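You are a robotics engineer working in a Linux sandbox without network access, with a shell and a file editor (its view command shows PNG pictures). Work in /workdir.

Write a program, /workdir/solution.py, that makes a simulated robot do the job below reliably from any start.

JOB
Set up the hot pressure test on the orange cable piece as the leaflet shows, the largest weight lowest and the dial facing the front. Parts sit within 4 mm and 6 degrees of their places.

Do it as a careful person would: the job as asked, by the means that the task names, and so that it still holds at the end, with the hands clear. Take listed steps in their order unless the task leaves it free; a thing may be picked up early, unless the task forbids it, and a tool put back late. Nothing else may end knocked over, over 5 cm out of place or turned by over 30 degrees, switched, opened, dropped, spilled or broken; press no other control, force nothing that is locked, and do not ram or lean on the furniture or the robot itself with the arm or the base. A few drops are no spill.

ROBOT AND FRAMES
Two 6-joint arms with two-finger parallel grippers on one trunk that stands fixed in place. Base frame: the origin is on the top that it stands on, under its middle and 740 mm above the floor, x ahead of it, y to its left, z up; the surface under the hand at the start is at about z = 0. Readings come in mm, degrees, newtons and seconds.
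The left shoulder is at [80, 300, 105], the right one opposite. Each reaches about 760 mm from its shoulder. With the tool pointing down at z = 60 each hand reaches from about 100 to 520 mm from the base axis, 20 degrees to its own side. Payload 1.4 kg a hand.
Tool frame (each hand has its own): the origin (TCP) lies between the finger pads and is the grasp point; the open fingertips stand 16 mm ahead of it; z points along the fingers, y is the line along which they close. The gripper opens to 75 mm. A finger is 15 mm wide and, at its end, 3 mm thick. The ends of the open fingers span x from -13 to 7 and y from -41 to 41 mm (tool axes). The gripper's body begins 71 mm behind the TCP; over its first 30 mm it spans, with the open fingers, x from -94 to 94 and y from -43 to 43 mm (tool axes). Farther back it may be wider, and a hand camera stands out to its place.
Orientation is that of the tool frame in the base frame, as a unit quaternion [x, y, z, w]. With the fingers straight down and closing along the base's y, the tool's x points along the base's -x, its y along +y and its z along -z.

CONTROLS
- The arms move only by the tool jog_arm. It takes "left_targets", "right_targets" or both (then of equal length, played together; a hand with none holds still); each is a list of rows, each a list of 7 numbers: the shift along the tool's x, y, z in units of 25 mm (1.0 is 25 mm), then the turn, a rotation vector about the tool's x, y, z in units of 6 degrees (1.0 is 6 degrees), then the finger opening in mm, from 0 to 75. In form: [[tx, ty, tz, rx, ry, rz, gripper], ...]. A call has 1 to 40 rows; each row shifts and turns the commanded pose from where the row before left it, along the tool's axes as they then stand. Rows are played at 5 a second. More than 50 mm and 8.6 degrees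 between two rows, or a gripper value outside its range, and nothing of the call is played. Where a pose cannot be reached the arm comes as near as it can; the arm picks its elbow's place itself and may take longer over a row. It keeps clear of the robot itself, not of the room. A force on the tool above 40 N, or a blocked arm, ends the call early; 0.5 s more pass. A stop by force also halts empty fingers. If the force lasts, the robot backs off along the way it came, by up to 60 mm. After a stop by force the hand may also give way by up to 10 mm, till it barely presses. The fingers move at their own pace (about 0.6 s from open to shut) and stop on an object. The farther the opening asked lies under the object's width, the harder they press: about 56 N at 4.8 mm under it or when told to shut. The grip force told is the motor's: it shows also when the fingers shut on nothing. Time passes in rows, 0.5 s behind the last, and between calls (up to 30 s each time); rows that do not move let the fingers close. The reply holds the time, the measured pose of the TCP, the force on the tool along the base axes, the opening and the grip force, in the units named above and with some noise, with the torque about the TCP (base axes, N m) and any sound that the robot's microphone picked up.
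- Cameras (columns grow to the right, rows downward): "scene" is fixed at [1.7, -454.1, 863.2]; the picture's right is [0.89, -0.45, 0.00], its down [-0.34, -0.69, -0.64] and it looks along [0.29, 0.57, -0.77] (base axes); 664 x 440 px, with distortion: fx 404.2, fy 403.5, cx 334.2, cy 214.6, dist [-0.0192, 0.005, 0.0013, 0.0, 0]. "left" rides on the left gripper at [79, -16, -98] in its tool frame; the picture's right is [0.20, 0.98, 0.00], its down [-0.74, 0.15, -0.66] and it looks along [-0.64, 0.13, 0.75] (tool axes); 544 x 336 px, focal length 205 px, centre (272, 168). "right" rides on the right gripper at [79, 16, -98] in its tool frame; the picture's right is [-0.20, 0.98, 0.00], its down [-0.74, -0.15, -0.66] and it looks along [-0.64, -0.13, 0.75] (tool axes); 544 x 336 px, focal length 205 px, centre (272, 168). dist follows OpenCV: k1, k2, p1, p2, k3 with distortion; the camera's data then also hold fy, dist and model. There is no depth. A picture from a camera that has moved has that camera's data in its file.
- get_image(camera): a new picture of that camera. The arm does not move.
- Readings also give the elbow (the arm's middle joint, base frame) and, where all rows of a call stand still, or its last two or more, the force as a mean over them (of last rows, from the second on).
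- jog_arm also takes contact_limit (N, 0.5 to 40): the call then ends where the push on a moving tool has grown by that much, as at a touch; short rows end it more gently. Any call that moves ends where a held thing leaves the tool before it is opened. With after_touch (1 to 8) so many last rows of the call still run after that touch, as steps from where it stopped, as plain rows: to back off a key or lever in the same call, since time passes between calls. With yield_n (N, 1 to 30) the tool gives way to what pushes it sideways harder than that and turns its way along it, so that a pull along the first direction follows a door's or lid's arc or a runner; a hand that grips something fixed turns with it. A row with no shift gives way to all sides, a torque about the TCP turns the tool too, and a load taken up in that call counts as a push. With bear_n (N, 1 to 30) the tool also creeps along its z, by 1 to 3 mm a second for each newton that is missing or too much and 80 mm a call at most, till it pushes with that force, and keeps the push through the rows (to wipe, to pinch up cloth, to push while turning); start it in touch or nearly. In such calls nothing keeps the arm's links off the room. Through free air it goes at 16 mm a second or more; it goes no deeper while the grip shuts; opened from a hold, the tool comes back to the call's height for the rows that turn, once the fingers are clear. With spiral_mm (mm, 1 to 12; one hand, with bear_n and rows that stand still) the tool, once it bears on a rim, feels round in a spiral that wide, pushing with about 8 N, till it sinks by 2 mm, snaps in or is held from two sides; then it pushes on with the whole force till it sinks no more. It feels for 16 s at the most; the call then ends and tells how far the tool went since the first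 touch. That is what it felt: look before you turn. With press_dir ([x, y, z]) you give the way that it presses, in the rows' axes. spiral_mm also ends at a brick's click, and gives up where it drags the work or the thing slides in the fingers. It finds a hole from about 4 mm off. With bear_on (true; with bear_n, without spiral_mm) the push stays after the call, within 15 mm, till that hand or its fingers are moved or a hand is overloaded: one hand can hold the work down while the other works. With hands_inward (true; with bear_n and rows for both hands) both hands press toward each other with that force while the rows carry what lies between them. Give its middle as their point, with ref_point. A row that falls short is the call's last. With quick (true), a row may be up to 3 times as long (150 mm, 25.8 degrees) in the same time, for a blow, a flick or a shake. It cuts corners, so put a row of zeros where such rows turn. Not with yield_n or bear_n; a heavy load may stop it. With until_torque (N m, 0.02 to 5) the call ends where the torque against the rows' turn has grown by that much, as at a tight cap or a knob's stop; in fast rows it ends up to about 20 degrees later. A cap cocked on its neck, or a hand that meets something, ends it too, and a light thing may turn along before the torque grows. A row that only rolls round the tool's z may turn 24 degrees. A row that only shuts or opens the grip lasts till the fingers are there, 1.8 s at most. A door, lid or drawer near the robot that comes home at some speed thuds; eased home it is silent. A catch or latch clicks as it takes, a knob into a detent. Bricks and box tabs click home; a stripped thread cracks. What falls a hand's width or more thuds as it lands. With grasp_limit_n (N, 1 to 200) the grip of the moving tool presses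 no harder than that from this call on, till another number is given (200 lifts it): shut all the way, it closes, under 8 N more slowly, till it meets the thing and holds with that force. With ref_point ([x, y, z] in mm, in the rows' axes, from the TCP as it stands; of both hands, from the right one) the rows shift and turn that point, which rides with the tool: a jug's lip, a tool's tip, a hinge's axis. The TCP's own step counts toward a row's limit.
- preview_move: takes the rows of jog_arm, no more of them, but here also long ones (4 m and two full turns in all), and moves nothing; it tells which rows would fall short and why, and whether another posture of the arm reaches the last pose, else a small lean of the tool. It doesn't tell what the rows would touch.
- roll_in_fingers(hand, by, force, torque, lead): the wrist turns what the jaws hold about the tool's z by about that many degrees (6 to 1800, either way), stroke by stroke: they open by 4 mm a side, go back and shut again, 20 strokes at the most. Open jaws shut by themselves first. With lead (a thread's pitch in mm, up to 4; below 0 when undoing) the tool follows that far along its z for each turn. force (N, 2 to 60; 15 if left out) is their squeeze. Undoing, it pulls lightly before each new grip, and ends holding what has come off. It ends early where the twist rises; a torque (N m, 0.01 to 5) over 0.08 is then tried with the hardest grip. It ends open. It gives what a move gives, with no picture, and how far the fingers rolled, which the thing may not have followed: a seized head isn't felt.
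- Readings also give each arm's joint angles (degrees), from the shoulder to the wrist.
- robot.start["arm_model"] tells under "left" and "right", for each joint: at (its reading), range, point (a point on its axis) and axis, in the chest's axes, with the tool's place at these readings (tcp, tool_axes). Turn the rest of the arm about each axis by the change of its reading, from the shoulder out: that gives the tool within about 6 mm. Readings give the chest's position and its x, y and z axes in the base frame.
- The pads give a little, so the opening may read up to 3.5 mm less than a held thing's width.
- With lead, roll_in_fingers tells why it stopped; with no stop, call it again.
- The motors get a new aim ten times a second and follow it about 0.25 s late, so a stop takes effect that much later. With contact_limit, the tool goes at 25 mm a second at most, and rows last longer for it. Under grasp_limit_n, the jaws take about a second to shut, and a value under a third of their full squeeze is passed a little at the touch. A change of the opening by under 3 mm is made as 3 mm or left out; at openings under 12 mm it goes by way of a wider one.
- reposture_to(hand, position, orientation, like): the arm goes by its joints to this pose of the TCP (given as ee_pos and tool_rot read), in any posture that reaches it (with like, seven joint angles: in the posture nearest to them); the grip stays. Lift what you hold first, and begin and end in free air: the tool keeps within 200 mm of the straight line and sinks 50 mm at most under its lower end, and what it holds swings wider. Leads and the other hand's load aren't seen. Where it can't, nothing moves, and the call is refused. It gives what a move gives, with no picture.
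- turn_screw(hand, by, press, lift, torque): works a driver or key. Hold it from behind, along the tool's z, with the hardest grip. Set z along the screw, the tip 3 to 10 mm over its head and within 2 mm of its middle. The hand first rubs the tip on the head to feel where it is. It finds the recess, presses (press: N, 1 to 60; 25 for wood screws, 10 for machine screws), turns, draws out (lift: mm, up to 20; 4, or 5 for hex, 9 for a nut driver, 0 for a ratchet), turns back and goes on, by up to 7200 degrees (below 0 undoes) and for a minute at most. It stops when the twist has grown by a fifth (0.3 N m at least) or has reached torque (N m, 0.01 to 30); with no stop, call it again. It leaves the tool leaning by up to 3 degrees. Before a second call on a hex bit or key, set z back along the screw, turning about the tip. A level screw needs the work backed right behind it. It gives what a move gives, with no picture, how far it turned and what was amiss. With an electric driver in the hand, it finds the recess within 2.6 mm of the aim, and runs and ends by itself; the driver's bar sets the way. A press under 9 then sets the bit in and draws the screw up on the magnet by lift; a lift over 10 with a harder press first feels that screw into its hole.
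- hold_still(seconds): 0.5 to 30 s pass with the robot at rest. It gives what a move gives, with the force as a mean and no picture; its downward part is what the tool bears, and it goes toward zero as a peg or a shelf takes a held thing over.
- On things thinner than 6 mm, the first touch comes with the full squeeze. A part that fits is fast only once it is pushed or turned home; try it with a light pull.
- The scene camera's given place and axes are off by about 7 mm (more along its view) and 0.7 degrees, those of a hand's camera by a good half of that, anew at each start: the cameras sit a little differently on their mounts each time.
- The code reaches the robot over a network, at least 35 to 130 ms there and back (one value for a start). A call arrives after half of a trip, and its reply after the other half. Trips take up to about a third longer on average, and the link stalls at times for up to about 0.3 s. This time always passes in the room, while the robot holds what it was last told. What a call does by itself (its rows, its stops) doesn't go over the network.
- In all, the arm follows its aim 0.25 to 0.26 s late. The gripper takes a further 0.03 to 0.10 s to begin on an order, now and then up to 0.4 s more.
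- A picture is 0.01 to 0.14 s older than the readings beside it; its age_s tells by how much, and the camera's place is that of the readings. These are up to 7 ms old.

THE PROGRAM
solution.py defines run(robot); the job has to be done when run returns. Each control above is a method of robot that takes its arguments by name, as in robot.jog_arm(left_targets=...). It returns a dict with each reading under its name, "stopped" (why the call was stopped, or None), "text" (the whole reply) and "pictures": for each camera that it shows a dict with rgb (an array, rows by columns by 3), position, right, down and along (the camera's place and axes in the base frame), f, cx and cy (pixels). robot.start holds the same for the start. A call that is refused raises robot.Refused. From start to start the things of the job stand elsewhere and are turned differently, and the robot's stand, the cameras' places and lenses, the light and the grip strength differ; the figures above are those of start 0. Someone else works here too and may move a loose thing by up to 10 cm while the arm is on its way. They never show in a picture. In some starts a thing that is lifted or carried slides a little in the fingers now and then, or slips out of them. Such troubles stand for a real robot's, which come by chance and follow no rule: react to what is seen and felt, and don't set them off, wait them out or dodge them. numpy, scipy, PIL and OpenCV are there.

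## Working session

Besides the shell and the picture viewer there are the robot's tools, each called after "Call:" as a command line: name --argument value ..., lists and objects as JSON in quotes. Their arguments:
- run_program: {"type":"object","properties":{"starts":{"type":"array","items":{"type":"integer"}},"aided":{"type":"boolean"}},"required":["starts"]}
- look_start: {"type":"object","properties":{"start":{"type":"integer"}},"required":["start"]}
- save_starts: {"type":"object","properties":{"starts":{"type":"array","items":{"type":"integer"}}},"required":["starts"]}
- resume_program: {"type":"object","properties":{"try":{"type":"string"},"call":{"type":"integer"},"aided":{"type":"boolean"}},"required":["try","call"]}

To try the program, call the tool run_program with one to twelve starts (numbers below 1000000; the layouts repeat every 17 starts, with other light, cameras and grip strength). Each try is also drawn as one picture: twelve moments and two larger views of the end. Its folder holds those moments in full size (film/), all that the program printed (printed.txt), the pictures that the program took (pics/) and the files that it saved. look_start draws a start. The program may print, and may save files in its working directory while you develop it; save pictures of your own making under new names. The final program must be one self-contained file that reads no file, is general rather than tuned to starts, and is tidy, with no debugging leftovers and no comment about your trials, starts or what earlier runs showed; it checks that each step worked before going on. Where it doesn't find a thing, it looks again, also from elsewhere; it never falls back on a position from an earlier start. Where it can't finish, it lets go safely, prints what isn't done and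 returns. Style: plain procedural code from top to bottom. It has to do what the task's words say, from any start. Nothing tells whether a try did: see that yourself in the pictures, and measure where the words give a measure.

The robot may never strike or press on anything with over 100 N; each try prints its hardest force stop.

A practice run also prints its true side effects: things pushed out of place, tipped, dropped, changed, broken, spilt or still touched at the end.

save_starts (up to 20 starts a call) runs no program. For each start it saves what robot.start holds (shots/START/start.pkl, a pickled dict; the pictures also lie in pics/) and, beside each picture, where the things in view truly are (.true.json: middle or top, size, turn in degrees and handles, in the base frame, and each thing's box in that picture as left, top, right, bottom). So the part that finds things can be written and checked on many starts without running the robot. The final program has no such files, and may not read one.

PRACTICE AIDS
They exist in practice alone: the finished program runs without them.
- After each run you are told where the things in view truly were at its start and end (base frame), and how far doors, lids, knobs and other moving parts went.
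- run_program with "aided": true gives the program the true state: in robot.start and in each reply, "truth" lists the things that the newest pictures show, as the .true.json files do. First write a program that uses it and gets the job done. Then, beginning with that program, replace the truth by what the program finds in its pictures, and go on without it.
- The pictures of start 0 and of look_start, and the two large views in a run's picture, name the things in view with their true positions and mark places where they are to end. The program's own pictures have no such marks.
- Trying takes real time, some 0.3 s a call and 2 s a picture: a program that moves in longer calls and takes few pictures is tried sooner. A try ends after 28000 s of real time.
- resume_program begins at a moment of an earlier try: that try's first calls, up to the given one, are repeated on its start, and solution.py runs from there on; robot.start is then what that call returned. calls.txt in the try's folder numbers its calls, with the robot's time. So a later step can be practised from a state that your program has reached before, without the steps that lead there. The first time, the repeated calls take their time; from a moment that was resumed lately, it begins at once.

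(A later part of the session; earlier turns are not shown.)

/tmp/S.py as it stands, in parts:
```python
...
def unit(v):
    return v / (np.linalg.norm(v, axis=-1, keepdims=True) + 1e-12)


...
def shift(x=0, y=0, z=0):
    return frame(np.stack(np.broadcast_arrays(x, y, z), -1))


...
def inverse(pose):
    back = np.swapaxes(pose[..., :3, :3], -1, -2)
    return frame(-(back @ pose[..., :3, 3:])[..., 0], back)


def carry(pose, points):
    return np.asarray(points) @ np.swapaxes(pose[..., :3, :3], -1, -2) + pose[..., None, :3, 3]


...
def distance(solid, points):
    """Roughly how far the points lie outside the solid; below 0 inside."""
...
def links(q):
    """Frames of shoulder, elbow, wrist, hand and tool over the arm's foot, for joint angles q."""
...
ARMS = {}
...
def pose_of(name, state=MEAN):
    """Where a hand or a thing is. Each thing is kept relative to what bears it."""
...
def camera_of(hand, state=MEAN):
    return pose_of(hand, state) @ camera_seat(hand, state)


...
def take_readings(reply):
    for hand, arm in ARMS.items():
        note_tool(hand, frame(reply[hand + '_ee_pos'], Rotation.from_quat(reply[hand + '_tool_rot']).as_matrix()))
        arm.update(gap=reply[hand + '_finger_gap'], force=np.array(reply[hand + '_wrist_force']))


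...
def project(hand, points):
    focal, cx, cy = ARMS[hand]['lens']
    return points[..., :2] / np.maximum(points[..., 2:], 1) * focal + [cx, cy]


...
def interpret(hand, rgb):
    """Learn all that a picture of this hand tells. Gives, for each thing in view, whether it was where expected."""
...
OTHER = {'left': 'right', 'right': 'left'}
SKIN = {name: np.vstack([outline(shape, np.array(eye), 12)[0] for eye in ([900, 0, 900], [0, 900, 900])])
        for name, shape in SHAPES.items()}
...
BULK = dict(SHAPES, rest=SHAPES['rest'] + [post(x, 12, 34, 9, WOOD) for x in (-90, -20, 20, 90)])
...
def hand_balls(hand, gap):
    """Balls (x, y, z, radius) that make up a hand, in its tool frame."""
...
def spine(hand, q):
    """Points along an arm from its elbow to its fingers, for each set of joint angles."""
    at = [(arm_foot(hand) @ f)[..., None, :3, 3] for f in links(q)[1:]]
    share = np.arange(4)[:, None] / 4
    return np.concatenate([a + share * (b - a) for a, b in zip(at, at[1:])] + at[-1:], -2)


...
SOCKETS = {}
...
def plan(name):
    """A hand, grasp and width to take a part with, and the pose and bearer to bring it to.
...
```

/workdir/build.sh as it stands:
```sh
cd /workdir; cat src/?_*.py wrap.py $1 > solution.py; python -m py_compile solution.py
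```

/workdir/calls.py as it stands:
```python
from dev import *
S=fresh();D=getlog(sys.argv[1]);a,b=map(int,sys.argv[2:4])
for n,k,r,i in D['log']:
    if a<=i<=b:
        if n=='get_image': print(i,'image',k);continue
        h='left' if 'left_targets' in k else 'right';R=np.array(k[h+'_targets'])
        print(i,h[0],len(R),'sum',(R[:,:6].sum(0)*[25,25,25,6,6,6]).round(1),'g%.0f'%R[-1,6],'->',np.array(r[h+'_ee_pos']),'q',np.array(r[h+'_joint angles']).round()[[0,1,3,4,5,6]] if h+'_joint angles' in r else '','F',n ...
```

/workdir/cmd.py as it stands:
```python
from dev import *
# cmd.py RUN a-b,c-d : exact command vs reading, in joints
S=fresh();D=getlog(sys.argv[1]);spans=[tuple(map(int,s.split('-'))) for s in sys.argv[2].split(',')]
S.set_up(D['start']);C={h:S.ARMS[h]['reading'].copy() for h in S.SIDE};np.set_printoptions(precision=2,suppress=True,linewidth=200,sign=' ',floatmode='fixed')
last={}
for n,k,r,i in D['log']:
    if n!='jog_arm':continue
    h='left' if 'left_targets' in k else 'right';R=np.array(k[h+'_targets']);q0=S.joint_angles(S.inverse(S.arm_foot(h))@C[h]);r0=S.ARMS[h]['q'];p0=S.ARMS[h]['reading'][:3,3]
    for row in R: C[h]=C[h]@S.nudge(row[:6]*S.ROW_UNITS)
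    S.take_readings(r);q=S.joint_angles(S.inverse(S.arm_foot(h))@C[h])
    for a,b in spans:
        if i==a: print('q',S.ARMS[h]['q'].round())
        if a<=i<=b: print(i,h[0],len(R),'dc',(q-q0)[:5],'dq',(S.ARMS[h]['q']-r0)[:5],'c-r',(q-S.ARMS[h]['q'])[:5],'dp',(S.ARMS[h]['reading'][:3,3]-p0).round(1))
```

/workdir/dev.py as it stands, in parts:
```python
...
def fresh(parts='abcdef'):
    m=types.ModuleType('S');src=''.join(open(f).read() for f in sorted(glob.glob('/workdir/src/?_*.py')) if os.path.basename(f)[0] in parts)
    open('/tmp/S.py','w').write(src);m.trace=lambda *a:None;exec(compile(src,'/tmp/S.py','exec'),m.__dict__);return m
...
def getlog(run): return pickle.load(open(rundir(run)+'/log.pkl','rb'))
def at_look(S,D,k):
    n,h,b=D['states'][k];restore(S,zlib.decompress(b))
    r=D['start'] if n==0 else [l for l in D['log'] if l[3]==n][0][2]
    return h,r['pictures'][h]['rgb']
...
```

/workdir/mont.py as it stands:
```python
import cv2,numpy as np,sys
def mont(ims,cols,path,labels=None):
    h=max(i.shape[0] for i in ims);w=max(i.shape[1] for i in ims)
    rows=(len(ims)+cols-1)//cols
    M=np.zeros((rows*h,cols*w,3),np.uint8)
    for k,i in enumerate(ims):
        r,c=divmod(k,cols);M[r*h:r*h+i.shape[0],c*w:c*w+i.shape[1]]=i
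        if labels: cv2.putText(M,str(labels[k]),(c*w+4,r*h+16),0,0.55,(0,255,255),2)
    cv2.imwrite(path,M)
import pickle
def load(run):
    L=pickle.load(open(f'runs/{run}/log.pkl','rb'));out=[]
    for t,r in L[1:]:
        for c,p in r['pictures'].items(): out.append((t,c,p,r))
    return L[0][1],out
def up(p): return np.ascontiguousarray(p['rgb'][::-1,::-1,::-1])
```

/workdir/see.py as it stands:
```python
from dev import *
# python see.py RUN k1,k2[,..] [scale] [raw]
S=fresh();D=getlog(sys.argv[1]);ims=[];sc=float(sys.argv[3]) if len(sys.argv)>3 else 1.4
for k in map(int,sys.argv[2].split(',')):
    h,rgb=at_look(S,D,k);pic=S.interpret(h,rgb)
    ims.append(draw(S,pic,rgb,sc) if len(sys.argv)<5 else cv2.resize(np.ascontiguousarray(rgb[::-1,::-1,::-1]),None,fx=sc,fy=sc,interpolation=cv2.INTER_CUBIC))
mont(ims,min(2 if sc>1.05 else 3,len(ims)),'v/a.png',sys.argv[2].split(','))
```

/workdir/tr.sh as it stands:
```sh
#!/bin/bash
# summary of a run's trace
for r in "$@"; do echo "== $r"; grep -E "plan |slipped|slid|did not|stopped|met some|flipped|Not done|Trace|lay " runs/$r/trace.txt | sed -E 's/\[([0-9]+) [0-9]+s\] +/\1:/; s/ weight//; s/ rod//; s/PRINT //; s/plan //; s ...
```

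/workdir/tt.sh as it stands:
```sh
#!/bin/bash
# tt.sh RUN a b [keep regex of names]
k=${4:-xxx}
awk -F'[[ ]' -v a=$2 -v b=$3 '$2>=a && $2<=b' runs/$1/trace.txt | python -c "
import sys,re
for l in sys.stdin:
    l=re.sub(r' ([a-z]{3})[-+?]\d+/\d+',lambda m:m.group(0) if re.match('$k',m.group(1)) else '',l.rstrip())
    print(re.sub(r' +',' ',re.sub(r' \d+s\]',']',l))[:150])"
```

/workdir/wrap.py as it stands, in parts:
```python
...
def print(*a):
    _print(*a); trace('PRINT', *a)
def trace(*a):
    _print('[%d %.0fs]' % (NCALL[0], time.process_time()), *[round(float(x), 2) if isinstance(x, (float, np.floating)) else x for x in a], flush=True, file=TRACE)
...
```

View /workdir/runs/018_start4/film.png

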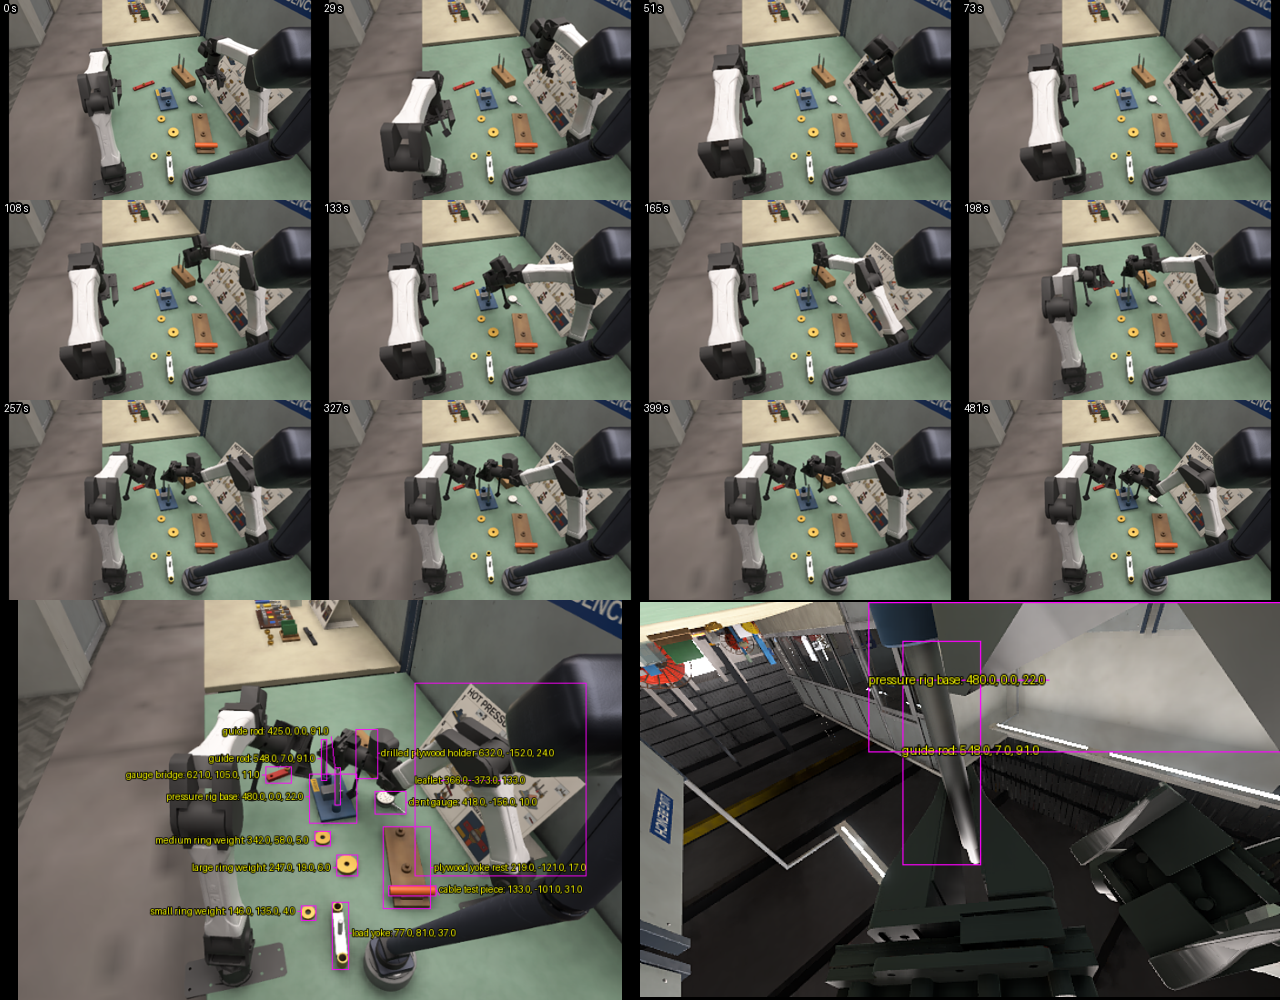

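```bash
cd /workdir && bash build.sh; export OMP_NUM_THREADS=1; cat > q.py <<'E'
from dev import *
for r in sorted(glob.glob('runs/01[4-7]*')):
    try: D=pickle.load(open(r+'/log.pkl','rb'))
    except Exception as e: continue
    t0={};out=[]
    for n,k,x,i in D['log']:
        if n!='jog_arm': continue
        h='left' if 'left_targets' in k else 'right';g=k[h+'_targets'][-1][6]
        if g>0: t0.pop(h,None)
        elif h not in t0: t0[h]=(x['time_s'],np.array(x[h+'_ee_pos']),x[h+'_finger_gap'],i)
        if x['stopped'] and 'left the tool' in x['stopped'] and h in t0:
            out.append('w%.0f call+%d dt%.1f d%s'%(t0[h][2],i-t0[h][3],x['time_s']-t0[h][0],(np.array(x[h+'_ee_pos'])-t0[h][1]).round()))
    tr=open(r+'/trace.txt').read()
    print(r[5:],len(D['log']),'OK' if 'is set up' in tr else '--',out,tr.count(' slid'),tr.count('did not go'))
E
python q.py
```

```text
Traceback (most recent call last):
  File "/workdir/q.py", line 13, in <module>
    tr=open(r+'/trace.txt').read()
       ~~~~^^^^^^^^^^^^^^^^
FileNotFoundError: [Errno 2] No such file or directory: 'runs/014_start1/trace.txt'
```

```bash
cd /workdir && export OMP_NUM_THREADS=1; sed -i "s#tr=open(r+'/trace.txt').read()#tr=open(r+('/trace.txt' if os.path.exists(r+'/trace.txt') else '/printed.txt')).read()#" q.py; python q.py; cp q.py slips.py
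```

```text
014_start1 306 OK [] 0 0
014_start10 58 -- [] 0 0
014_start13 323 OK [] 0 1
014_start2 472 -- ['w9 call+1 dt1.3 d[ 2.  0. 31.]'] 0 1
014_start4 163 -- [] 0 0
014_start5 185 -- [] 0 0
015_start10 402 OK ['w30 call+1 dt2.4 d[ 0.  1. 26.]'] 0 4
015_start14 411 OK [] 0 2
015_start2 398 OK ['w40 call+3 dt4.0 d[-4. 13. 76.]'] 1 2
015_start3 517 OK ['w9 call+1 dt1.5 d[-0. -0. 33.]', 'w50 call+1 dt1.5 d[-1.  1. 30.]'] 0 0
015_start4 371 -- [] 0 6
015_start5 301 -- [] 2 4
016_start0 309 -- [] 0 0
016_start11 359 OK [] 0 1
016_start20 357 OK [] 1 1
016_start4 565 -- [] 0 4
016_start5 271 -- [] 0 0
016_start6 109 -- [] 0 0
016_start8 292 OK [] 1 0
016_start9 373 OK [] 2 0
017_start0 324 OK [] 0 0
017_start12 318 OK [] 0 1
017_start15 355 OK [] 0 1
017_start16 407 -- ['w53 call+1 dt2.0 d[ 1.  1. 24.]'] 1 3
017_start4 169 -- [] 0 4
017_start5 409 OK [] 0 0
017_start6 186 -- ['w9 call+8 dt9.9 d[ -3.  -6. 114.]'] 0 0
017_start7 335 OK [] 0 0
```

```bash
cd /workdir && export OMP_NUM_THREADS=1; ./tt.sh 017_start7 150 164 'lar'; python calls.py 017_start7 153 161 | cut -c1-200;  ./tt.sh 017_start12 252 272 'gau'; python calls.py 017_start12 256 268 | cut -c1-200; ./tr.sh 017_start5; python calls.py 017_start5 1 409 | grep -i "arm can" | cut -c1-260
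```

```text
[152] strayed base [18. 0. 0.] 26.35 11.74 0.74
[152] look 42 r lar+93/118
[152] pick large weight off [ 0.5 0. -0.1 -0.4 0.6 -0.1] to go [ 0.9 2.1 -1. 0.3 0.2 -0.5]
[154] gap 51.1 52
[156] look 43 r lar+95/87
[156] insert large weight merit 20.88
[158] PRINT The right arm has met something.
[158] insert large weight merit 18.76
[160] strayed bridge [18. 0. 0.] 12.22 -0.7 0.96
[160] look 44 r lar+84/80
[160] over [-2.7 -6.6 15.4 -2. 0.6 -0.9]
153 r 2 sum [-2.4  1.6 -0.7 -0.2  0.1  0.5] g72 -> [ 161.4 -181.2   21.4] q [ 52. -35. 152.  44. 100.  28.] F [-1. -5.  7.] 71.8
154 r 4 sum [0. 0. 0. 0. 0. 0.] g0 -> [ 162.5 -179.5   21.1] q [ 52. -34. 152.  43.  99.  28.] F [-2. -2.  4.] 51.1
155 r 5 sum [-13.1  -0.  -32.6  -0.3  -0.3  -0.4] g0 -> [ 160.9 -182.4   46.4] q [ 51. -36. 147.  51.  99.  28.] F [-0.  1. -3.] 51.1
156 image {'camera': 'right'}
157 l 22 sum [ 33.7 361.3 -91.4 -33.7   4.5 -63.5] g20 -> [214.7 426.3 259.3] q [-41. -23.  92.  83.  88.   0.] F [ 1. -1. -1.] 20.0
158 r 29 sum [-274.1  -13.8   -1.7  -25.1   -2.4  -62.8] g0 -> [292.9  84.7 176. ] q [ 58.  34.  48.  78.  79. -31.] F [-4. -8. -8.] 51.1
159 r 7 sum [ 3.9  0.8 -4.3  5.7  0.5 14.5] g0 -> [293.6  79.8 172.3] q [ 58.  32.  52.  75.  84. -16.] F [ 2.  3. -0.] 51.1
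160 image {'camera': 'right'}
161 r 3 sum [-0.2 -1.5 13.4 -1.  -1.4 -0.8] g0 -> [296.2  85.  161.8] q [ 58.  32.  56.  71.  83. -16.] F [ 2.  2. -1.] 51.1
[252] look 70 l
[252] down [ 1.1 -0.6 0.2 -0.2 -0.3 0.2] [ 2. -2.1 1.6]
[256] look 71 l
[256] seated? bridge [ 1.6 -0.3 -1.1 -0.9 -1.6 -0.2]
[256] direct gauge 1182 95.18
[256] plan gauge left 53 base lean 19.68
[259] look 72 l gau+77/234
[259] pick gauge off [-0.2 -0.1 0.2 -0.1 0. 0.1] to go [ 2.6 20.3 -47.7 0.8 0.3 0.4]
[261] PRINT The left arm has met something.
[262] direct gauge 1179 86.52
[262] plan gauge left 53 base lean 19.54
[264] look 73 l gau+76/224
[264] pick gauge off [ 0. 0.1 0. -0.1 -0. 0.1] to go [ 6.8 18.3 -54.4 -0.1 0.2 -0.3]
[266] PRINT The left arm has met something.
[267] direct gauge 1179 81.89
[267] plan gauge right 53 base lean 39.48
256 image {'camera': 'left'}
257 l 4 sum [0. 0. 0. 0. 0. 0.] g73 -> [291.5 108.4 255.1] q [ 36.  -1.  76.  81.  76. -31.] F [1. 0. 0.] 73.0
258 l 18 sum [145.  -48.6 132.3   1.9  41.2  40.3] g73 -> [244.5 262.5  73.4] q [ 40. -11. 132.  66. 109. -63.] F [0. 0. 1.] 73.0
259 image {'camera': 'left'}
260 l 5 sum [ 2.5 -2.4 32.   0.5  0.3 -0.3] g73 -> [255.3 263.4  52.8] q [ 39. -11. 137.  57. 109. -66.] F [-3. -2.  5.] 73.0
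261 l 6 sum [ 1.4 -6.5 23.   1.4  0.3  0.1] g73 -> [266.6 259.2  42.4] q [ 38. -11. 139.  50. 110. -68.] F [-9. -5. 14.] 73.0
262 l 7 sum [ -2.1   6.  -60.   -0.2  -0.5   0. ] g73 -> [241.2 266.2  74.4] q [ 40. -10. 132.  67. 109. -62.] F [-1.  2. -1.] 73.0
263 l 4 sum [ 1.   1.3 -8.3 -1.2 -0.6 -0.3] g73 -> [241.2 264.9  81. ] q [ 41. -11. 131.  68. 109. -62.] F [-1. -0. -2.] 73.0
264 image {'camera': 'left'}
265 l 6 sum [ 1.3 -2.3 44.4  1.   1.   0.4] g73 -> [255.6 265.3  52.4] q [ 38. -11. 137.  57. 109. -66.] F [-3. -1.  5.] 73.0
266 l 6 sum [-0.1 -2.1 19.7  0.1  0.  -0. ] g73 -> [266.7 260.7  42.6] q [ 37. -11. 139.  50. 110. -68.] F [-7. -4. 11.] 73.0
267 l 7 sum [ -2.5   6.1 -65.3  -0.2  -0.8  -0. ] g73 -> [242.5 263.2  81.3] q [ 40. -10. 130.  69. 109. -63.] F [-1.  1. -1.] 73.0
268 r 4 sum [0. 0. 0. 0. 0. 0.] g73 -> [ 211.9 -429.6  263.1] q [-41. -22.  90.  84.  90.   0.] F [ 1.  1. -0.] 73.3
== 017_start5
6:gauge flipped 0.1 13.2|22:inner r 20.1|48:outer r 20.0|74:cable r 15.7|102:yoke r 10 None lean 0.6|112:lay yoke 24.3 [202.2  61.4  11.4]|127:yoke l 10 None lean 43.7|132:yoke l 10 None lean 14.6|140:lay yoke 25.1 [177.3  82.6   0. ]|154:yoke r 51.8|187:large r 19.0|219:medium r 4.0|224:The r arm stopped: out of reach|225:medium r 4.0|228:The r arm stopped: out of reach|229:medium r 42 None lean 0.9|233:The r arm stopped: out of reach|234:medium r 5.2|237:The r arm stopped: out of reach|238:medium r 42 None lean 10.9|242:The r arm stopped: out of reach|243:medium r 42 None lean 19.8|252:lay medium 21.4 [ 190. -480.    0.]|260:medium r 15.0|282:small r 19.2|304:bridge r 27.3|328:gauge r 53 None lean 29.3|338:lay gauge 18.3 [ 130. -690.   10.]|353:gauge r 38.9|386:gauge l 59.4|
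224 r 9 sum [-0.9  1.4 57.1  0.5  1.  -0.2] g62 -> [ 142.2 -375.6   46. ] q [-53. -28. 143.  65.  93.  42.] F [1. 1. 1.] 61.7 hed as far as the arm can: row 8 (row 8: the arm would meet the robot's body; short by 7.0 mm and 0.0 degrees)
228 r 8 sum [-1.1  0.  59.2  0.6  0.3 -0.3] g62 -> [ 141.  -375.7   53. ] q [-53. -28. 142.  67.  94.  42.] F [0. 1. 2.] 61.7 hed as far as the arm can: row 6 (row 6: the arm would meet the robot's body; short by 8.0 mm and 0.0 degrees)
233 r 8 sum [ 3.  -3.5 55.4  0.1  1.7  0.2] g62 -> [ 138.8 -384.3   61.1] q [-29. -26. 140.  70.  90. -54.] F [ 1. -1.  1.] 61.7 hed as far as the arm can: row 5 (row 5: the arm would meet the robot's body; short by 8.0 mm and 0.0 degrees)
237 r 8 sum [-0.1  0.5 57.6 -1.   1.3 -0.6] g62 -> [ 136.2 -384.4   66.9] q [-36. -30. 139.  70.  87. -49.] F [-1. -0.  1.] 61.7 hed as far as the arm can: row 4 (row 4: the arm would meet the robot's body; short by 6.0 mm and 0.0 degrees)
242 r 4 sum [-1.1  0.3 19.4  0.1 -0.1 -0. ] g62 -> [ 139.4 -381.6   31.7] q [-58.  -9. 139.  63.  87.  20.] F [-0.  0.  2.] 61.7 hed as far as the arm can: row 2 (row 2: the arm would meet the robot's body; short by 5.0 mm and 0.0 degrees)
```

```bash
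cd /workdir && export OMP_NUM_THREADS=1; python see.py 017_start12 72,74 1.3; cat > q.py <<'E'
from dev import *
S=fresh();D=getlog('017_start12');at_look(S,D,72)
r=[l for l in D['log'] if l[3]==261][0][2];S.take_readings(r)
print(S.pose_of('left')[:3]);print({n:S.pose_of(n)[:3,3].round() for n in S.THINGS})
b=S.hand_balls('left',73);P=S.carry(S.pose_of('left'),b[:,:3])
for n in S.THINGS:
    d=np.min([S.distance(s,S.carry(S.inverse(S.pose_of(n)),P)) for s in S.BULK[n]],0)-b[:,3]
    if d.min()<30: print(n,d.min(),b[d.argmin()])
print('z',(P[:,2]-b[:,3]).min(),b[(P[:,2]-b[:,3]).argmin()], r['left_torque'])
E
python q.py
```

```text
[[  0.2    0.96   0.18 268.16]
 [  0.94  -0.24   0.25 267.54]
 [  0.28   0.12  -0.95  37.75]]
{'bridge': array([304.,  83., 148.]), 'rest': array([ 467., -171.,   -0.]), 'holder': array([470., 225.,  -0.]), 'outer rod': array([304.,  27.,  12.]), 'inner rod': array([302., 138.,  12.]), 'cable': array([302.,  83.,  45.]), 'medium weight': array([303.,  83.,  91.]), 'yoke': array([304.,  83.,  56.]), 'large weight': array([303.,  83.,  80.]), 'small weight': array([303.,  83., 102.]), 'base': array([303.,  83.,   0.]), 'gauge': array([252., 314.,  10.])}
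bridge 15.934232327448626 [ -44.    0. -115.   37.]
inner rod 3.6197060436456496 [-80.   48.5 -82.   19. ]
yoke -1.464455023761417 [-80.   48.5 -82.   19. ]
gauge -2.142797443597489 [ -0.25 -36.5   16.5    0.  ]
z 15.259199450964193 [ -7.  -39.   16.5   0. ] [-0.18, 0.05, 0.07]
```

View /workdir/v/a.png

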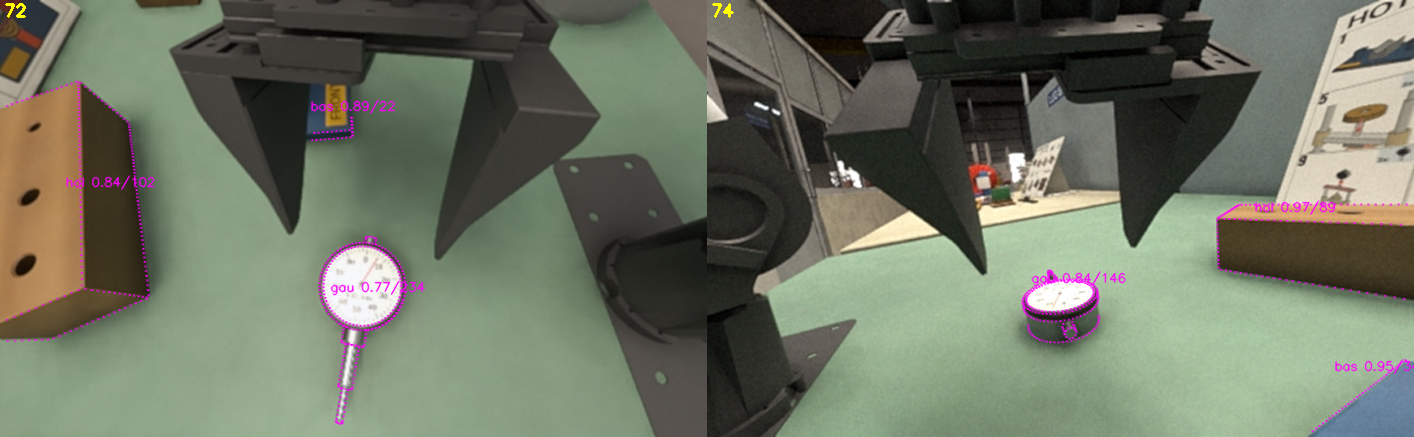

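```bash
cd /workdir && export OMP_NUM_THREADS=1; cat > q.py <<'E'
from dev import *
S=fresh();c=[]
for run in ['017_start12','017_start0','017_start7','017_start15','017_start5']:
    D=getlog(run)
    for k in range(5,len(D['states'])):
        h,rgb=at_look(S,D,k);o=S.OTHER[h];T=S.inverse(S.camera_of(h))@S.pose_of(o)
        P=S.carry(T,[[-44,0,-200],[-44,0,-82],[0,0,0]]);uv=S.project(h,P)
        if (P[:,2]>60).all() and (uv>[30,5]).all() and (uv<[510,330]).all() and P[1,2]<330: c.append((run,k,S.unit(S.inverse(T)[:3,3]-[-44,0,-100]).round(1),uv[1].round(),S.ARMS[o]['gap']))
for x in c: print(x)
E
python q.py | head -40
```

```text
('017_start0', 79, array([-0. ,  0.9,  0.5]), array([239., 216.]), 41.9)
('017_start15', 47, array([ 0. , -1. ,  0.3]), array([259., 200.]), 11.2)
('017_start15', 48, array([ 0. , -1. ,  0.2]), array([255., 192.]), 11.2)
('017_start15', 50, array([ 0. , -1. ,  0.2]), array([255., 178.]), 11.2)
('017_start15', 51, array([-0. , -1. ,  0.1]), array([254., 168.]), 11.2)
('017_start15', 105, array([-0. , -1. ,  0.3]), array([123., 246.]), 52.4)
('017_start15', 106, array([-0.1, -1. ,  0.2]), array([141., 226.]), 52.4)
('017_start5', 101, array([-0.4,  0.6,  0.7]), array([450., 239.]), 52.1)
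('017_start5', 103, array([-0.5,  0.6,  0.7]), array([425., 218.]), 52.1)
('017_start5', 104, array([-0.5,  0.6,  0.6]), array([401., 197.]), 52.1)
('017_start5', 107, array([0.8, 0.5, 0.2]), array([224., 242.]), 63.2)
('017_start5', 108, array([0.7, 0.7, 0.3]), array([276., 249.]), 63.2)
```

```bash
cd /workdir && export OMP_NUM_THREADS=1; cat > hv.py <<'E'
from dev import *
S=fresh();ims=[]
for run,k in [('017_start0',79),('017_start15',51),('017_start5',104),('017_start5',108)]:
    D=getlog(run);h,rgb=at_look(S,D,k);S.interpret(h,rgb);o=S.OTHER[h];C=S.inverse(S.camera_of(h));T=C@S.pose_of(o)
    s=1.5;im=cv2.resize(np.ascontiguousarray((255*(rgb[...,::-1]/255.)**.55).astype(np.uint8)),None,fx=s,fy=s,interpolation=cv2.INTER_CUBIC)
    b=S.hand_balls(o,S.ARMS[o]['gap']);P=S.carry(T,b[:,:3]);R=b[:,3]
    sp=S.spine(o,S.ARMS[o]['q'][None])[0,:8];P=np.vstack([P,S.carry(C,sp)]);R=np.r_[R,[42]*8]
    m=np.zeros(im.shape[:2],np.uint8);rs=np.random.default_rng(0);U=S.unit(rs.normal(size=(300,3)))
    for p,r in zip(P,R):
        if p[2]>r+5:
            uv=(S.project(h,p+U*max(r,1))+.5)*s;cv2.fillConvexPoly(m,cv2.convexHull(uv.astype(np.int32)),1)
    cs,_=cv2.findContours(m,cv2.RETR_LIST,cv2.CHAIN_APPROX_NONE);cv2.drawContours(im,cs,-1,(255,0,255),1)
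    ims.append(im[::-1,::-1])
mont(ims,2,'v/a.png')
E
python hv.py
```

```text
(no output)
```

View /workdir/v/a.png

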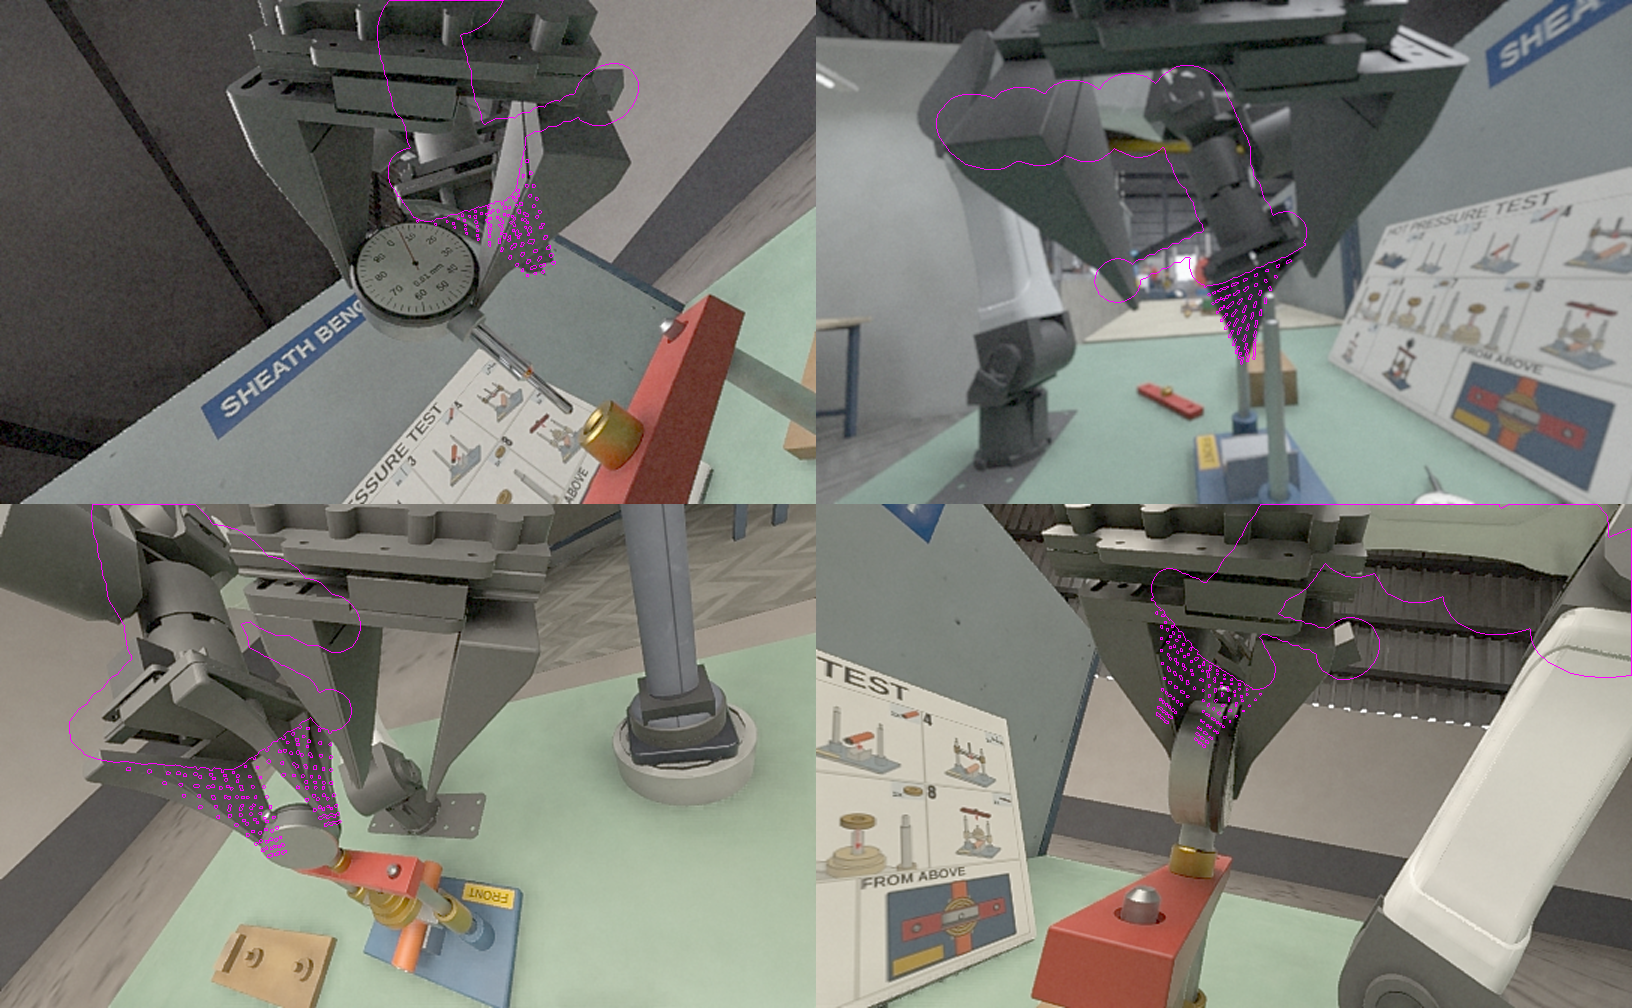

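```bash
cd /workdir && export OMP_NUM_THREADS=1; cat > q.py <<'E'
from dev import *
S=fresh();D=getlog('017_start12');h,rgb=at_look(S,D,71);S.interpret(h,rgb);S.SOCKETS.update({'outer rod':55,'inner rod':-55})
hand,grasp,w,goal,on=S.plan('gauge');h,rgb=at_look(S,D,72);S.interpret(h,rgb)
T=S.pose_of('gauge')@grasp;print(hand,T[:3],S.pose_of('left')[:3])
b=S.hand_balls('left',73)
for back in (50,35,20,10,0):
  P=S.carry(T@S.shift(z=-back),b[:,:3])
  for n in S.THINGS:
    d=np.min([S.distance(s,S.carry(S.inverse(S.pose_of(n)),P)) for s in S.BULK[n]],0)-b[:,3]
    if d.min()<25 and n!='gauge': print(back,n,d.min().round(1),b[d.argmin()],P[d.argmin()])
E
python q.py
```

```text
left [[  0.2    0.98   0.07 246.55]
 [  0.92  -0.21   0.33 290.81]
 [  0.33  -0.    -0.94  18.98]] [[  0.2    0.98   0.08 243.94]
 [  0.93  -0.21   0.31 270.55]
 [  0.32   0.01  -0.95  66.68]]
50 bridge 6.8 [-65.2  48.5 -82.   19. ] [272.12 177.44 121.54]
50 inner rod 16.6 [-80.   48.5 -82.   19. ] [269.22 163.79 116.59]
50 yoke 11.0 [-80.   48.5 -82.   19. ] [269.22 163.79 116.59]
35 bridge 18.9 [-65.2  48.5 -82.   19. ] [273.15 182.34 107.41]
35 inner rod 19.0 [-80.   48.5 -82.   19. ] [270.25 168.7  102.46]
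35 yoke 13.8 [-80.   48.5 -82.   19. ] [270.25 168.7  102.46]
20 inner rod 21.9 [-80.   48.5 -82.   19. ] [271.28 173.61  88.32]
20 yoke 17.0 [-80.   48.5 -82.   19. ] [271.28 173.61  88.32]
10 inner rod 24.0 [-80.   48.5 -82.   19. ] [271.97 176.88  78.89]
10 yoke 19.3 [-80.   48.5 -82.   19. ] [271.97 176.88  78.89]
10 base 18.4 [-80.   48.5 -82.   19. ] [271.97 176.88  78.89]
0 bridge 24.7 [ -44.    0. -115.   37.] [230.   212.62 112.64]
0 yoke 21.7 [-80.   48.5 -82.   19. ] [272.66 180.16  69.47]
0 base 19.7 [-80.   48.5 -82.   19. ] [272.66 180.16  69.47]
```

```bash
cd /workdir && export OMP_NUM_THREADS=1; python cmd.py 017_start12 258-267 | cut -c1-220; cat > q.py <<'E'
from dev import *
D=getlog('017_start12')
for n,k,r,i in D['log']:
    if i in (258,260,261,265,266): print(i,r['left_wrist_force'],r['left_torque'],r['left_elbow'],[x for x in r['text'].split('\n') if not x.startswith(('left_','right_','chest','time'))])
E
python q.py | cut -c1-300; ls runs/017_start12/film
```

```text
q [-40.00 -11.00 132.00  66.00  19.00  63.00]
258 l 18 dc [ -4.37  -9.74  57.05 -16.29  33.23] dq [ -3.85  -9.90  56.25 -15.57  32.37] c-r [-0.53  0.24  0.78 -0.64  0.76] dp [ -47.00  154.10 -181.70]
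260 l 5 dc [ 3.38  1.56  6.02 -8.15  0.49] dq [ 1.64 -0.10  4.71 -8.86  0.77] c-r [ 1.21  1.90  2.09  0.07  0.48] dp [ 10.80   0.90 -20.60]
261 l 6 dc [ 2.15  2.02  4.07 -5.39  0.04] dq [ 0.91 -0.18  2.43 -6.58  0.10] c-r [ 2.45  4.10  3.72  1.26  0.41] dp [ 11.30  -4.20 -10.40]
262 l 7 dc [ -5.28  -2.97 -11.22  15.64  -1.14] dq [-2.61  1.17 -7.49 16.99 -0.41] c-r [-0.22 -0.04 -0.00 -0.09 -0.31] dp [-25.40   7.00  32.00]
263 l 4 dc [-0.38 -1.42 -1.08  1.20 -0.04] dq [-0.33 -1.30 -0.75  1.06 -0.01] c-r [-0.28 -0.16 -0.34  0.05 -0.34] dp [ 0.00 -1.30  6.60]
265 l 6 dc [  3.95   2.73   8.22 -10.90   0.94] dq [  2.62   0.15   5.98 -11.62   0.22] c-r [ 1.06  2.42  1.90  0.77  0.38] dp [ 14.40   0.40 -28.60]
266 l 6 dc [ 1.74  1.58  3.62 -5.73  0.20] dq [ 0.67 -0.06  2.25 -6.34  0.23] c-r [ 2.13  4.06  3.27  1.38  0.35] dp [11.10 -4.60 -9.80]
267 l 7 dc [ -5.66  -3.23 -12.26  16.91  -1.39] dq [-3.21  0.88 -9.07 18.41 -0.76] c-r [-0.32 -0.05  0.08 -0.11 -0.28] dp [-24.20   2.50  38.70]
258 [0.1, 0.4, 0.9] [-0.03, 0.08, -0.01] [37.0, 318.8, 364.0] ["left joints allow a turn about the tool's z of: [50.0, -200.0]"]
260 [-3.4, -1.7, 4.8] [-0.04, -0.03, 0.04] [36.1, 319.1, 364.2] ["left joints allow a turn about the tool's z of: [50.0, -200.0]", 'the left forearm leant on something, up to 13 N']
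261 [-8.6, -5.1, 13.7] [-0.18, 0.05, 0.07] [36.1, 319.1, 364.2] ["left joints allow a turn about the tool's z of: [40.0, -210.0]", 'the left forearm leant on something, up to 19 N']
265 [-3.0, -0.8, 5.1] [-0.08, -0.01, 0.04] [35.9, 319.0, 364.0] ["left joints allow a turn about the tool's z of: [50.0, -200.0]", 'the left forearm leant on something, up to 14 N']
266 [-6.6, -3.5, 11.0] [-0.19, 0.01, 0.05] [35.1, 318.9, 364.1] ["left joints allow a turn about the tool's z of: [40.0, -210.0]", 'the left forearm leant on something, up to 20 N']
00_0s.png
01_33s.png
02_60s.png
03_86s.png
04_113s.png
05_143s.png
06_182s.png
07_234s.png
08_295s.png
09_380s.png
10_471s.png
11_554s.png
```

```bash
cd /workdir && export OMP_NUM_THREADS=1; cat > notes.py <<'E'
from dev import *
import re
for r in sorted(glob.glob('runs/'+sys.argv[1]+'*')):
    try: D=pickle.load(open(r+'/log.pkl','rb'))
    except Exception as e: continue
    out=[]
    for n,k,x,i in D['log']:
        if n!='jog_arm': continue
        for l in x['text'].split('\n'):
            if not l.startswith(('left_','right_','chest','time')) and 'joints allow' not in l and 'out of reach' not in l and 'mean' not in l and l.strip(): out.append('%d:%s'%(i,re.sub(r'the |something, up to|stopped in row|; the comm.*','',l)[:50]))
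    if out: print(r[5:],' | '.join(out)[:420])
E
python notes.py '01[5-7]'
```

```text
015_start10 274: 5 (left hand): held thing left tool
015_start2 212: 3 (left hand): held thing left tool
015_start3 150: 5 (right hand): held thing left tool | 206: 5 (right hand): held thing left tool
016_start9 278:left forearm leant on  11 N | 279:left forearm leant on  13 N | 280:left forearm leant on  14 N | 281:left forearm leant on  16 N | 282:left forearm leant on  17 N | 283:left forearm leant on  18 N | 284:left forearm leant on  18 N | 286:left forearm leant on  7 N | 368:stops so far: 1, hardest at 40 N | 368: 6 (left hand): force on tool passed its limit at  | 369:stops so far: 1, hardest at 40 N | 370:stops so f
017_start12 260:left forearm leant on  13 N | 261:left forearm leant on  19 N | 262:left forearm leant on  20 N | 265:left forearm leant on  14 N | 266:left forearm leant on  20 N | 267:left forearm leant on  20 N
017_start16 368:right forearm leant on  9 N | 369:right forearm leant on  10 N | 370:right forearm leant on  11 N | 371:right forearm leant on  13 N | 372:right forearm leant on  13 N | 383: 5 (left hand): held thing left tool | 404:left forearm leant on  4 N | 405:left forearm leant on  17 N
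017_start4 14:left forearm leant on  7 N
017_start6 110: 5 (right hand): held thing left tool
```

```bash
cd /workdir && export OMP_NUM_THREADS=1; cat > q.py <<'E'
from dev import *
S=fresh()
for run,call,h in [('016_start9',278,'left'),('016_start9',284,'left'),('017_start12',260,'left'),('017_start12',261,'left'),('017_start16',368,'right'),('017_start16',372,'right'),('017_start4',14,'left')]:
    D=getlog(run);k=max(j for j,s in enumerate(D['states']) if s[0]<call+(30 if run[-1]=='4' else 0));hh,rgb=at_look(S,D,k);S.interpret(hh,rgb)
    r=[l for l in D['log'] if l[3]==call][0][2];S.take_readings(r);q=S.ARMS[h]['q']
    L=S.links(q);W=S.pose_of(h)@S.inverse(L[-1])@L[2]@S.shift(74);sp=S.spine(h,q[None])[0]
    print(run,call,q.round(),'hand joint',W[:3,3].round(),'elbow',sp[0].round())
    o=[]
    for n in S.THINGS:
        P=S.carry(S.inverse(W)@S.pose_of(n),S.SKIN[n]);d=np.linalg.norm(P-[0,0,30],axis=1)
        if d.min()<80: print('    ',n,P[d.argmin()].round())
E
python q.py; ./tt.sh 016_start9 362 372 'gau|bri'; python calls.py 016_start9 366 370 | cut -c1-250; python calls.py 017_start4 12 15 | cut -c1-200; python see.py 017_start15 51,48 2.6 raw; python - <<'E'
import cv2;a=cv2.imread('/workdir/v/a.png');cv2.imwrite('/workdir/v/a.png',(255*(a[60:680,350:1150]/255.)**.5).astype('uint8'))
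E
```

```text
016_start9 278 [-45.   6. 121.  54.  -5. -32.] hand joint [258. 110. 189.] elbow [ 95. 266. 367.]
     inner rod [ 20. -24.  75.]
     bridge [ 25. -18.  65.]
016_start9 284 [-45.   8. 116.  68.  -5. -31.] hand joint [259. 111. 204.] elbow [100. 261. 367.]
     inner rod [ 21. -26.  81.]
     bridge [ 27. -20.  72.]
017_start12 260 [-39. -11. 137.  57.  19.  66.] hand joint [226. 184. 190.] elbow [ 37. 319. 364.]
     bridge [27.  9. 77.]
     inner rod [20. 10. 86.]
017_start12 261 [-38. -11. 139.  50.  19.  68.] hand joint [228. 186. 181.] elbow [ 36. 319. 364.]
     bridge [23.  5. 74.]
     inner rod [17.  5. 83.]
017_start16 368 [ 51.   3. 125.  53.   7.  49.] hand joint [224. -96. 191.] elbow [  81. -274.  369.]
     outer rod [ 24. -38.  63.]
     bridge [ 29. -28.  61.]
017_start16 372 [ 48.   3. 113.  74.   7.  47.] hand joint [ 238. -100.  243.] elbow [  82. -276.  369.]
017_start4 14 [-66.  19.  60.  84. -30.  17.] hand joint [207. -30. 381.] elbow [103. 203. 355.]
[362] look 85 r bri+86/144 gau+85/192
[362] seated? gauge [ 1.6 0.7 -0.5 0.2 -0.3 -0.6]
[368] PRINT The left arm stopped: stopped in row 6 (left hand): the force on the tool passed its limit at 40 N (the readings are from after the stop);
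[371] strayed gauge [-0. 0.1 6. ] 27.51 20.11 0.81
[371] look 86 r bri+91/132 gau+81/81
366 l 40 sum [ -96.5  -22.6 -111.7  -19.8  -31.2   65.5] g73 -> [167.  257.7  96.9] q [  3.  -2. 124.  88.  89.  49.] F [-0. -0.  1.] 72.9 far as the arm can: row 1 (row 1: joint 4 at its end (1 is at the shoulder); short by 16.0 mm and 7.0 degrees)
367 l 33 sum [-59.7 167.6 -69.6   1.3  13.6 -99. ] g73 -> [166.1 257.   96.1] q [  3.  -2. 124.  88.  89.  50.] F [-0. -1.  1.] 72.9 far as the arm can: row 1 (row 1: joint 4 at its end (1 is at the shoulder); short by 10.0 mm and 6.0 degrees)
368 l 23 sum [-15.4  27.4 -36.4  -1.4   3.2 -14.9] g73 -> [120.1 161.2  57.2] q [ 17.  15. 136.  79.  62.  69.] F [-1.  0.  0.] 72.9 ed as far as the arm can: row 6 (row 6: the arm would meet the robot's body; short by 22.0 mm and 6.0 degrees) stops 
369 l 21 sum [ -91.1   64.8 -258.2   21.6  -69.2   73.2] g73 -> [249.1 300.5 261.5] q [  0. -23.  91.  86.  90.   0.] F [-1. -0. -1.] 72.9 stops so far: 1, the hardest at 40 N
370 r 31 sum [ 226.7  475.8 -101.1  -39.6  -14.6   -2.8] g63 -> [221.   98.2 273.7] q [ 81.  13.  66.  71. 138.  92.] F [ 0. -2. -3.] 63.0 stops so far: 1, the hardest at 40 N
12 l 25 sum [-209.1 -259.3  159.2   46.7  -29.1   94.5] g75 -> [221.3 -94.1 154.8] q [ 63.   7.  97.  36.  73. -23.] F [-1.  3. -1.] 75.1 hed as far as the arm can: row 23 (row 23: the arm would meet 
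13 r 4 sum [-0.9 -0.3  1.4 -0.3  1.1  0.3] g75 -> [ 212.1 -170.8  264.7] q [ 40. -22.  90.  84.  90.   0.] F [ 1. -1.  1.] 75.1
14 l 21 sum [-69.8 -50.5 -61.3  20.7  15.6 -12.9] g75 -> [140.3 -56.4 231.5] q [ 66.  19.  60.  84.  60. -17.] F [-3.  6. -1.] 75.1 hed as far as the arm can: row 18 (row 18: the arm would meet the ot
15 l 30 sum [ 151.9  270.3 -200.4  -74.8  -13.9  -58. ] g75 -> [264.5 290.6 253.2] q [  3. -22.  93.  82.  91.   3.] F [ 0. -1.  2.] 75.1
```

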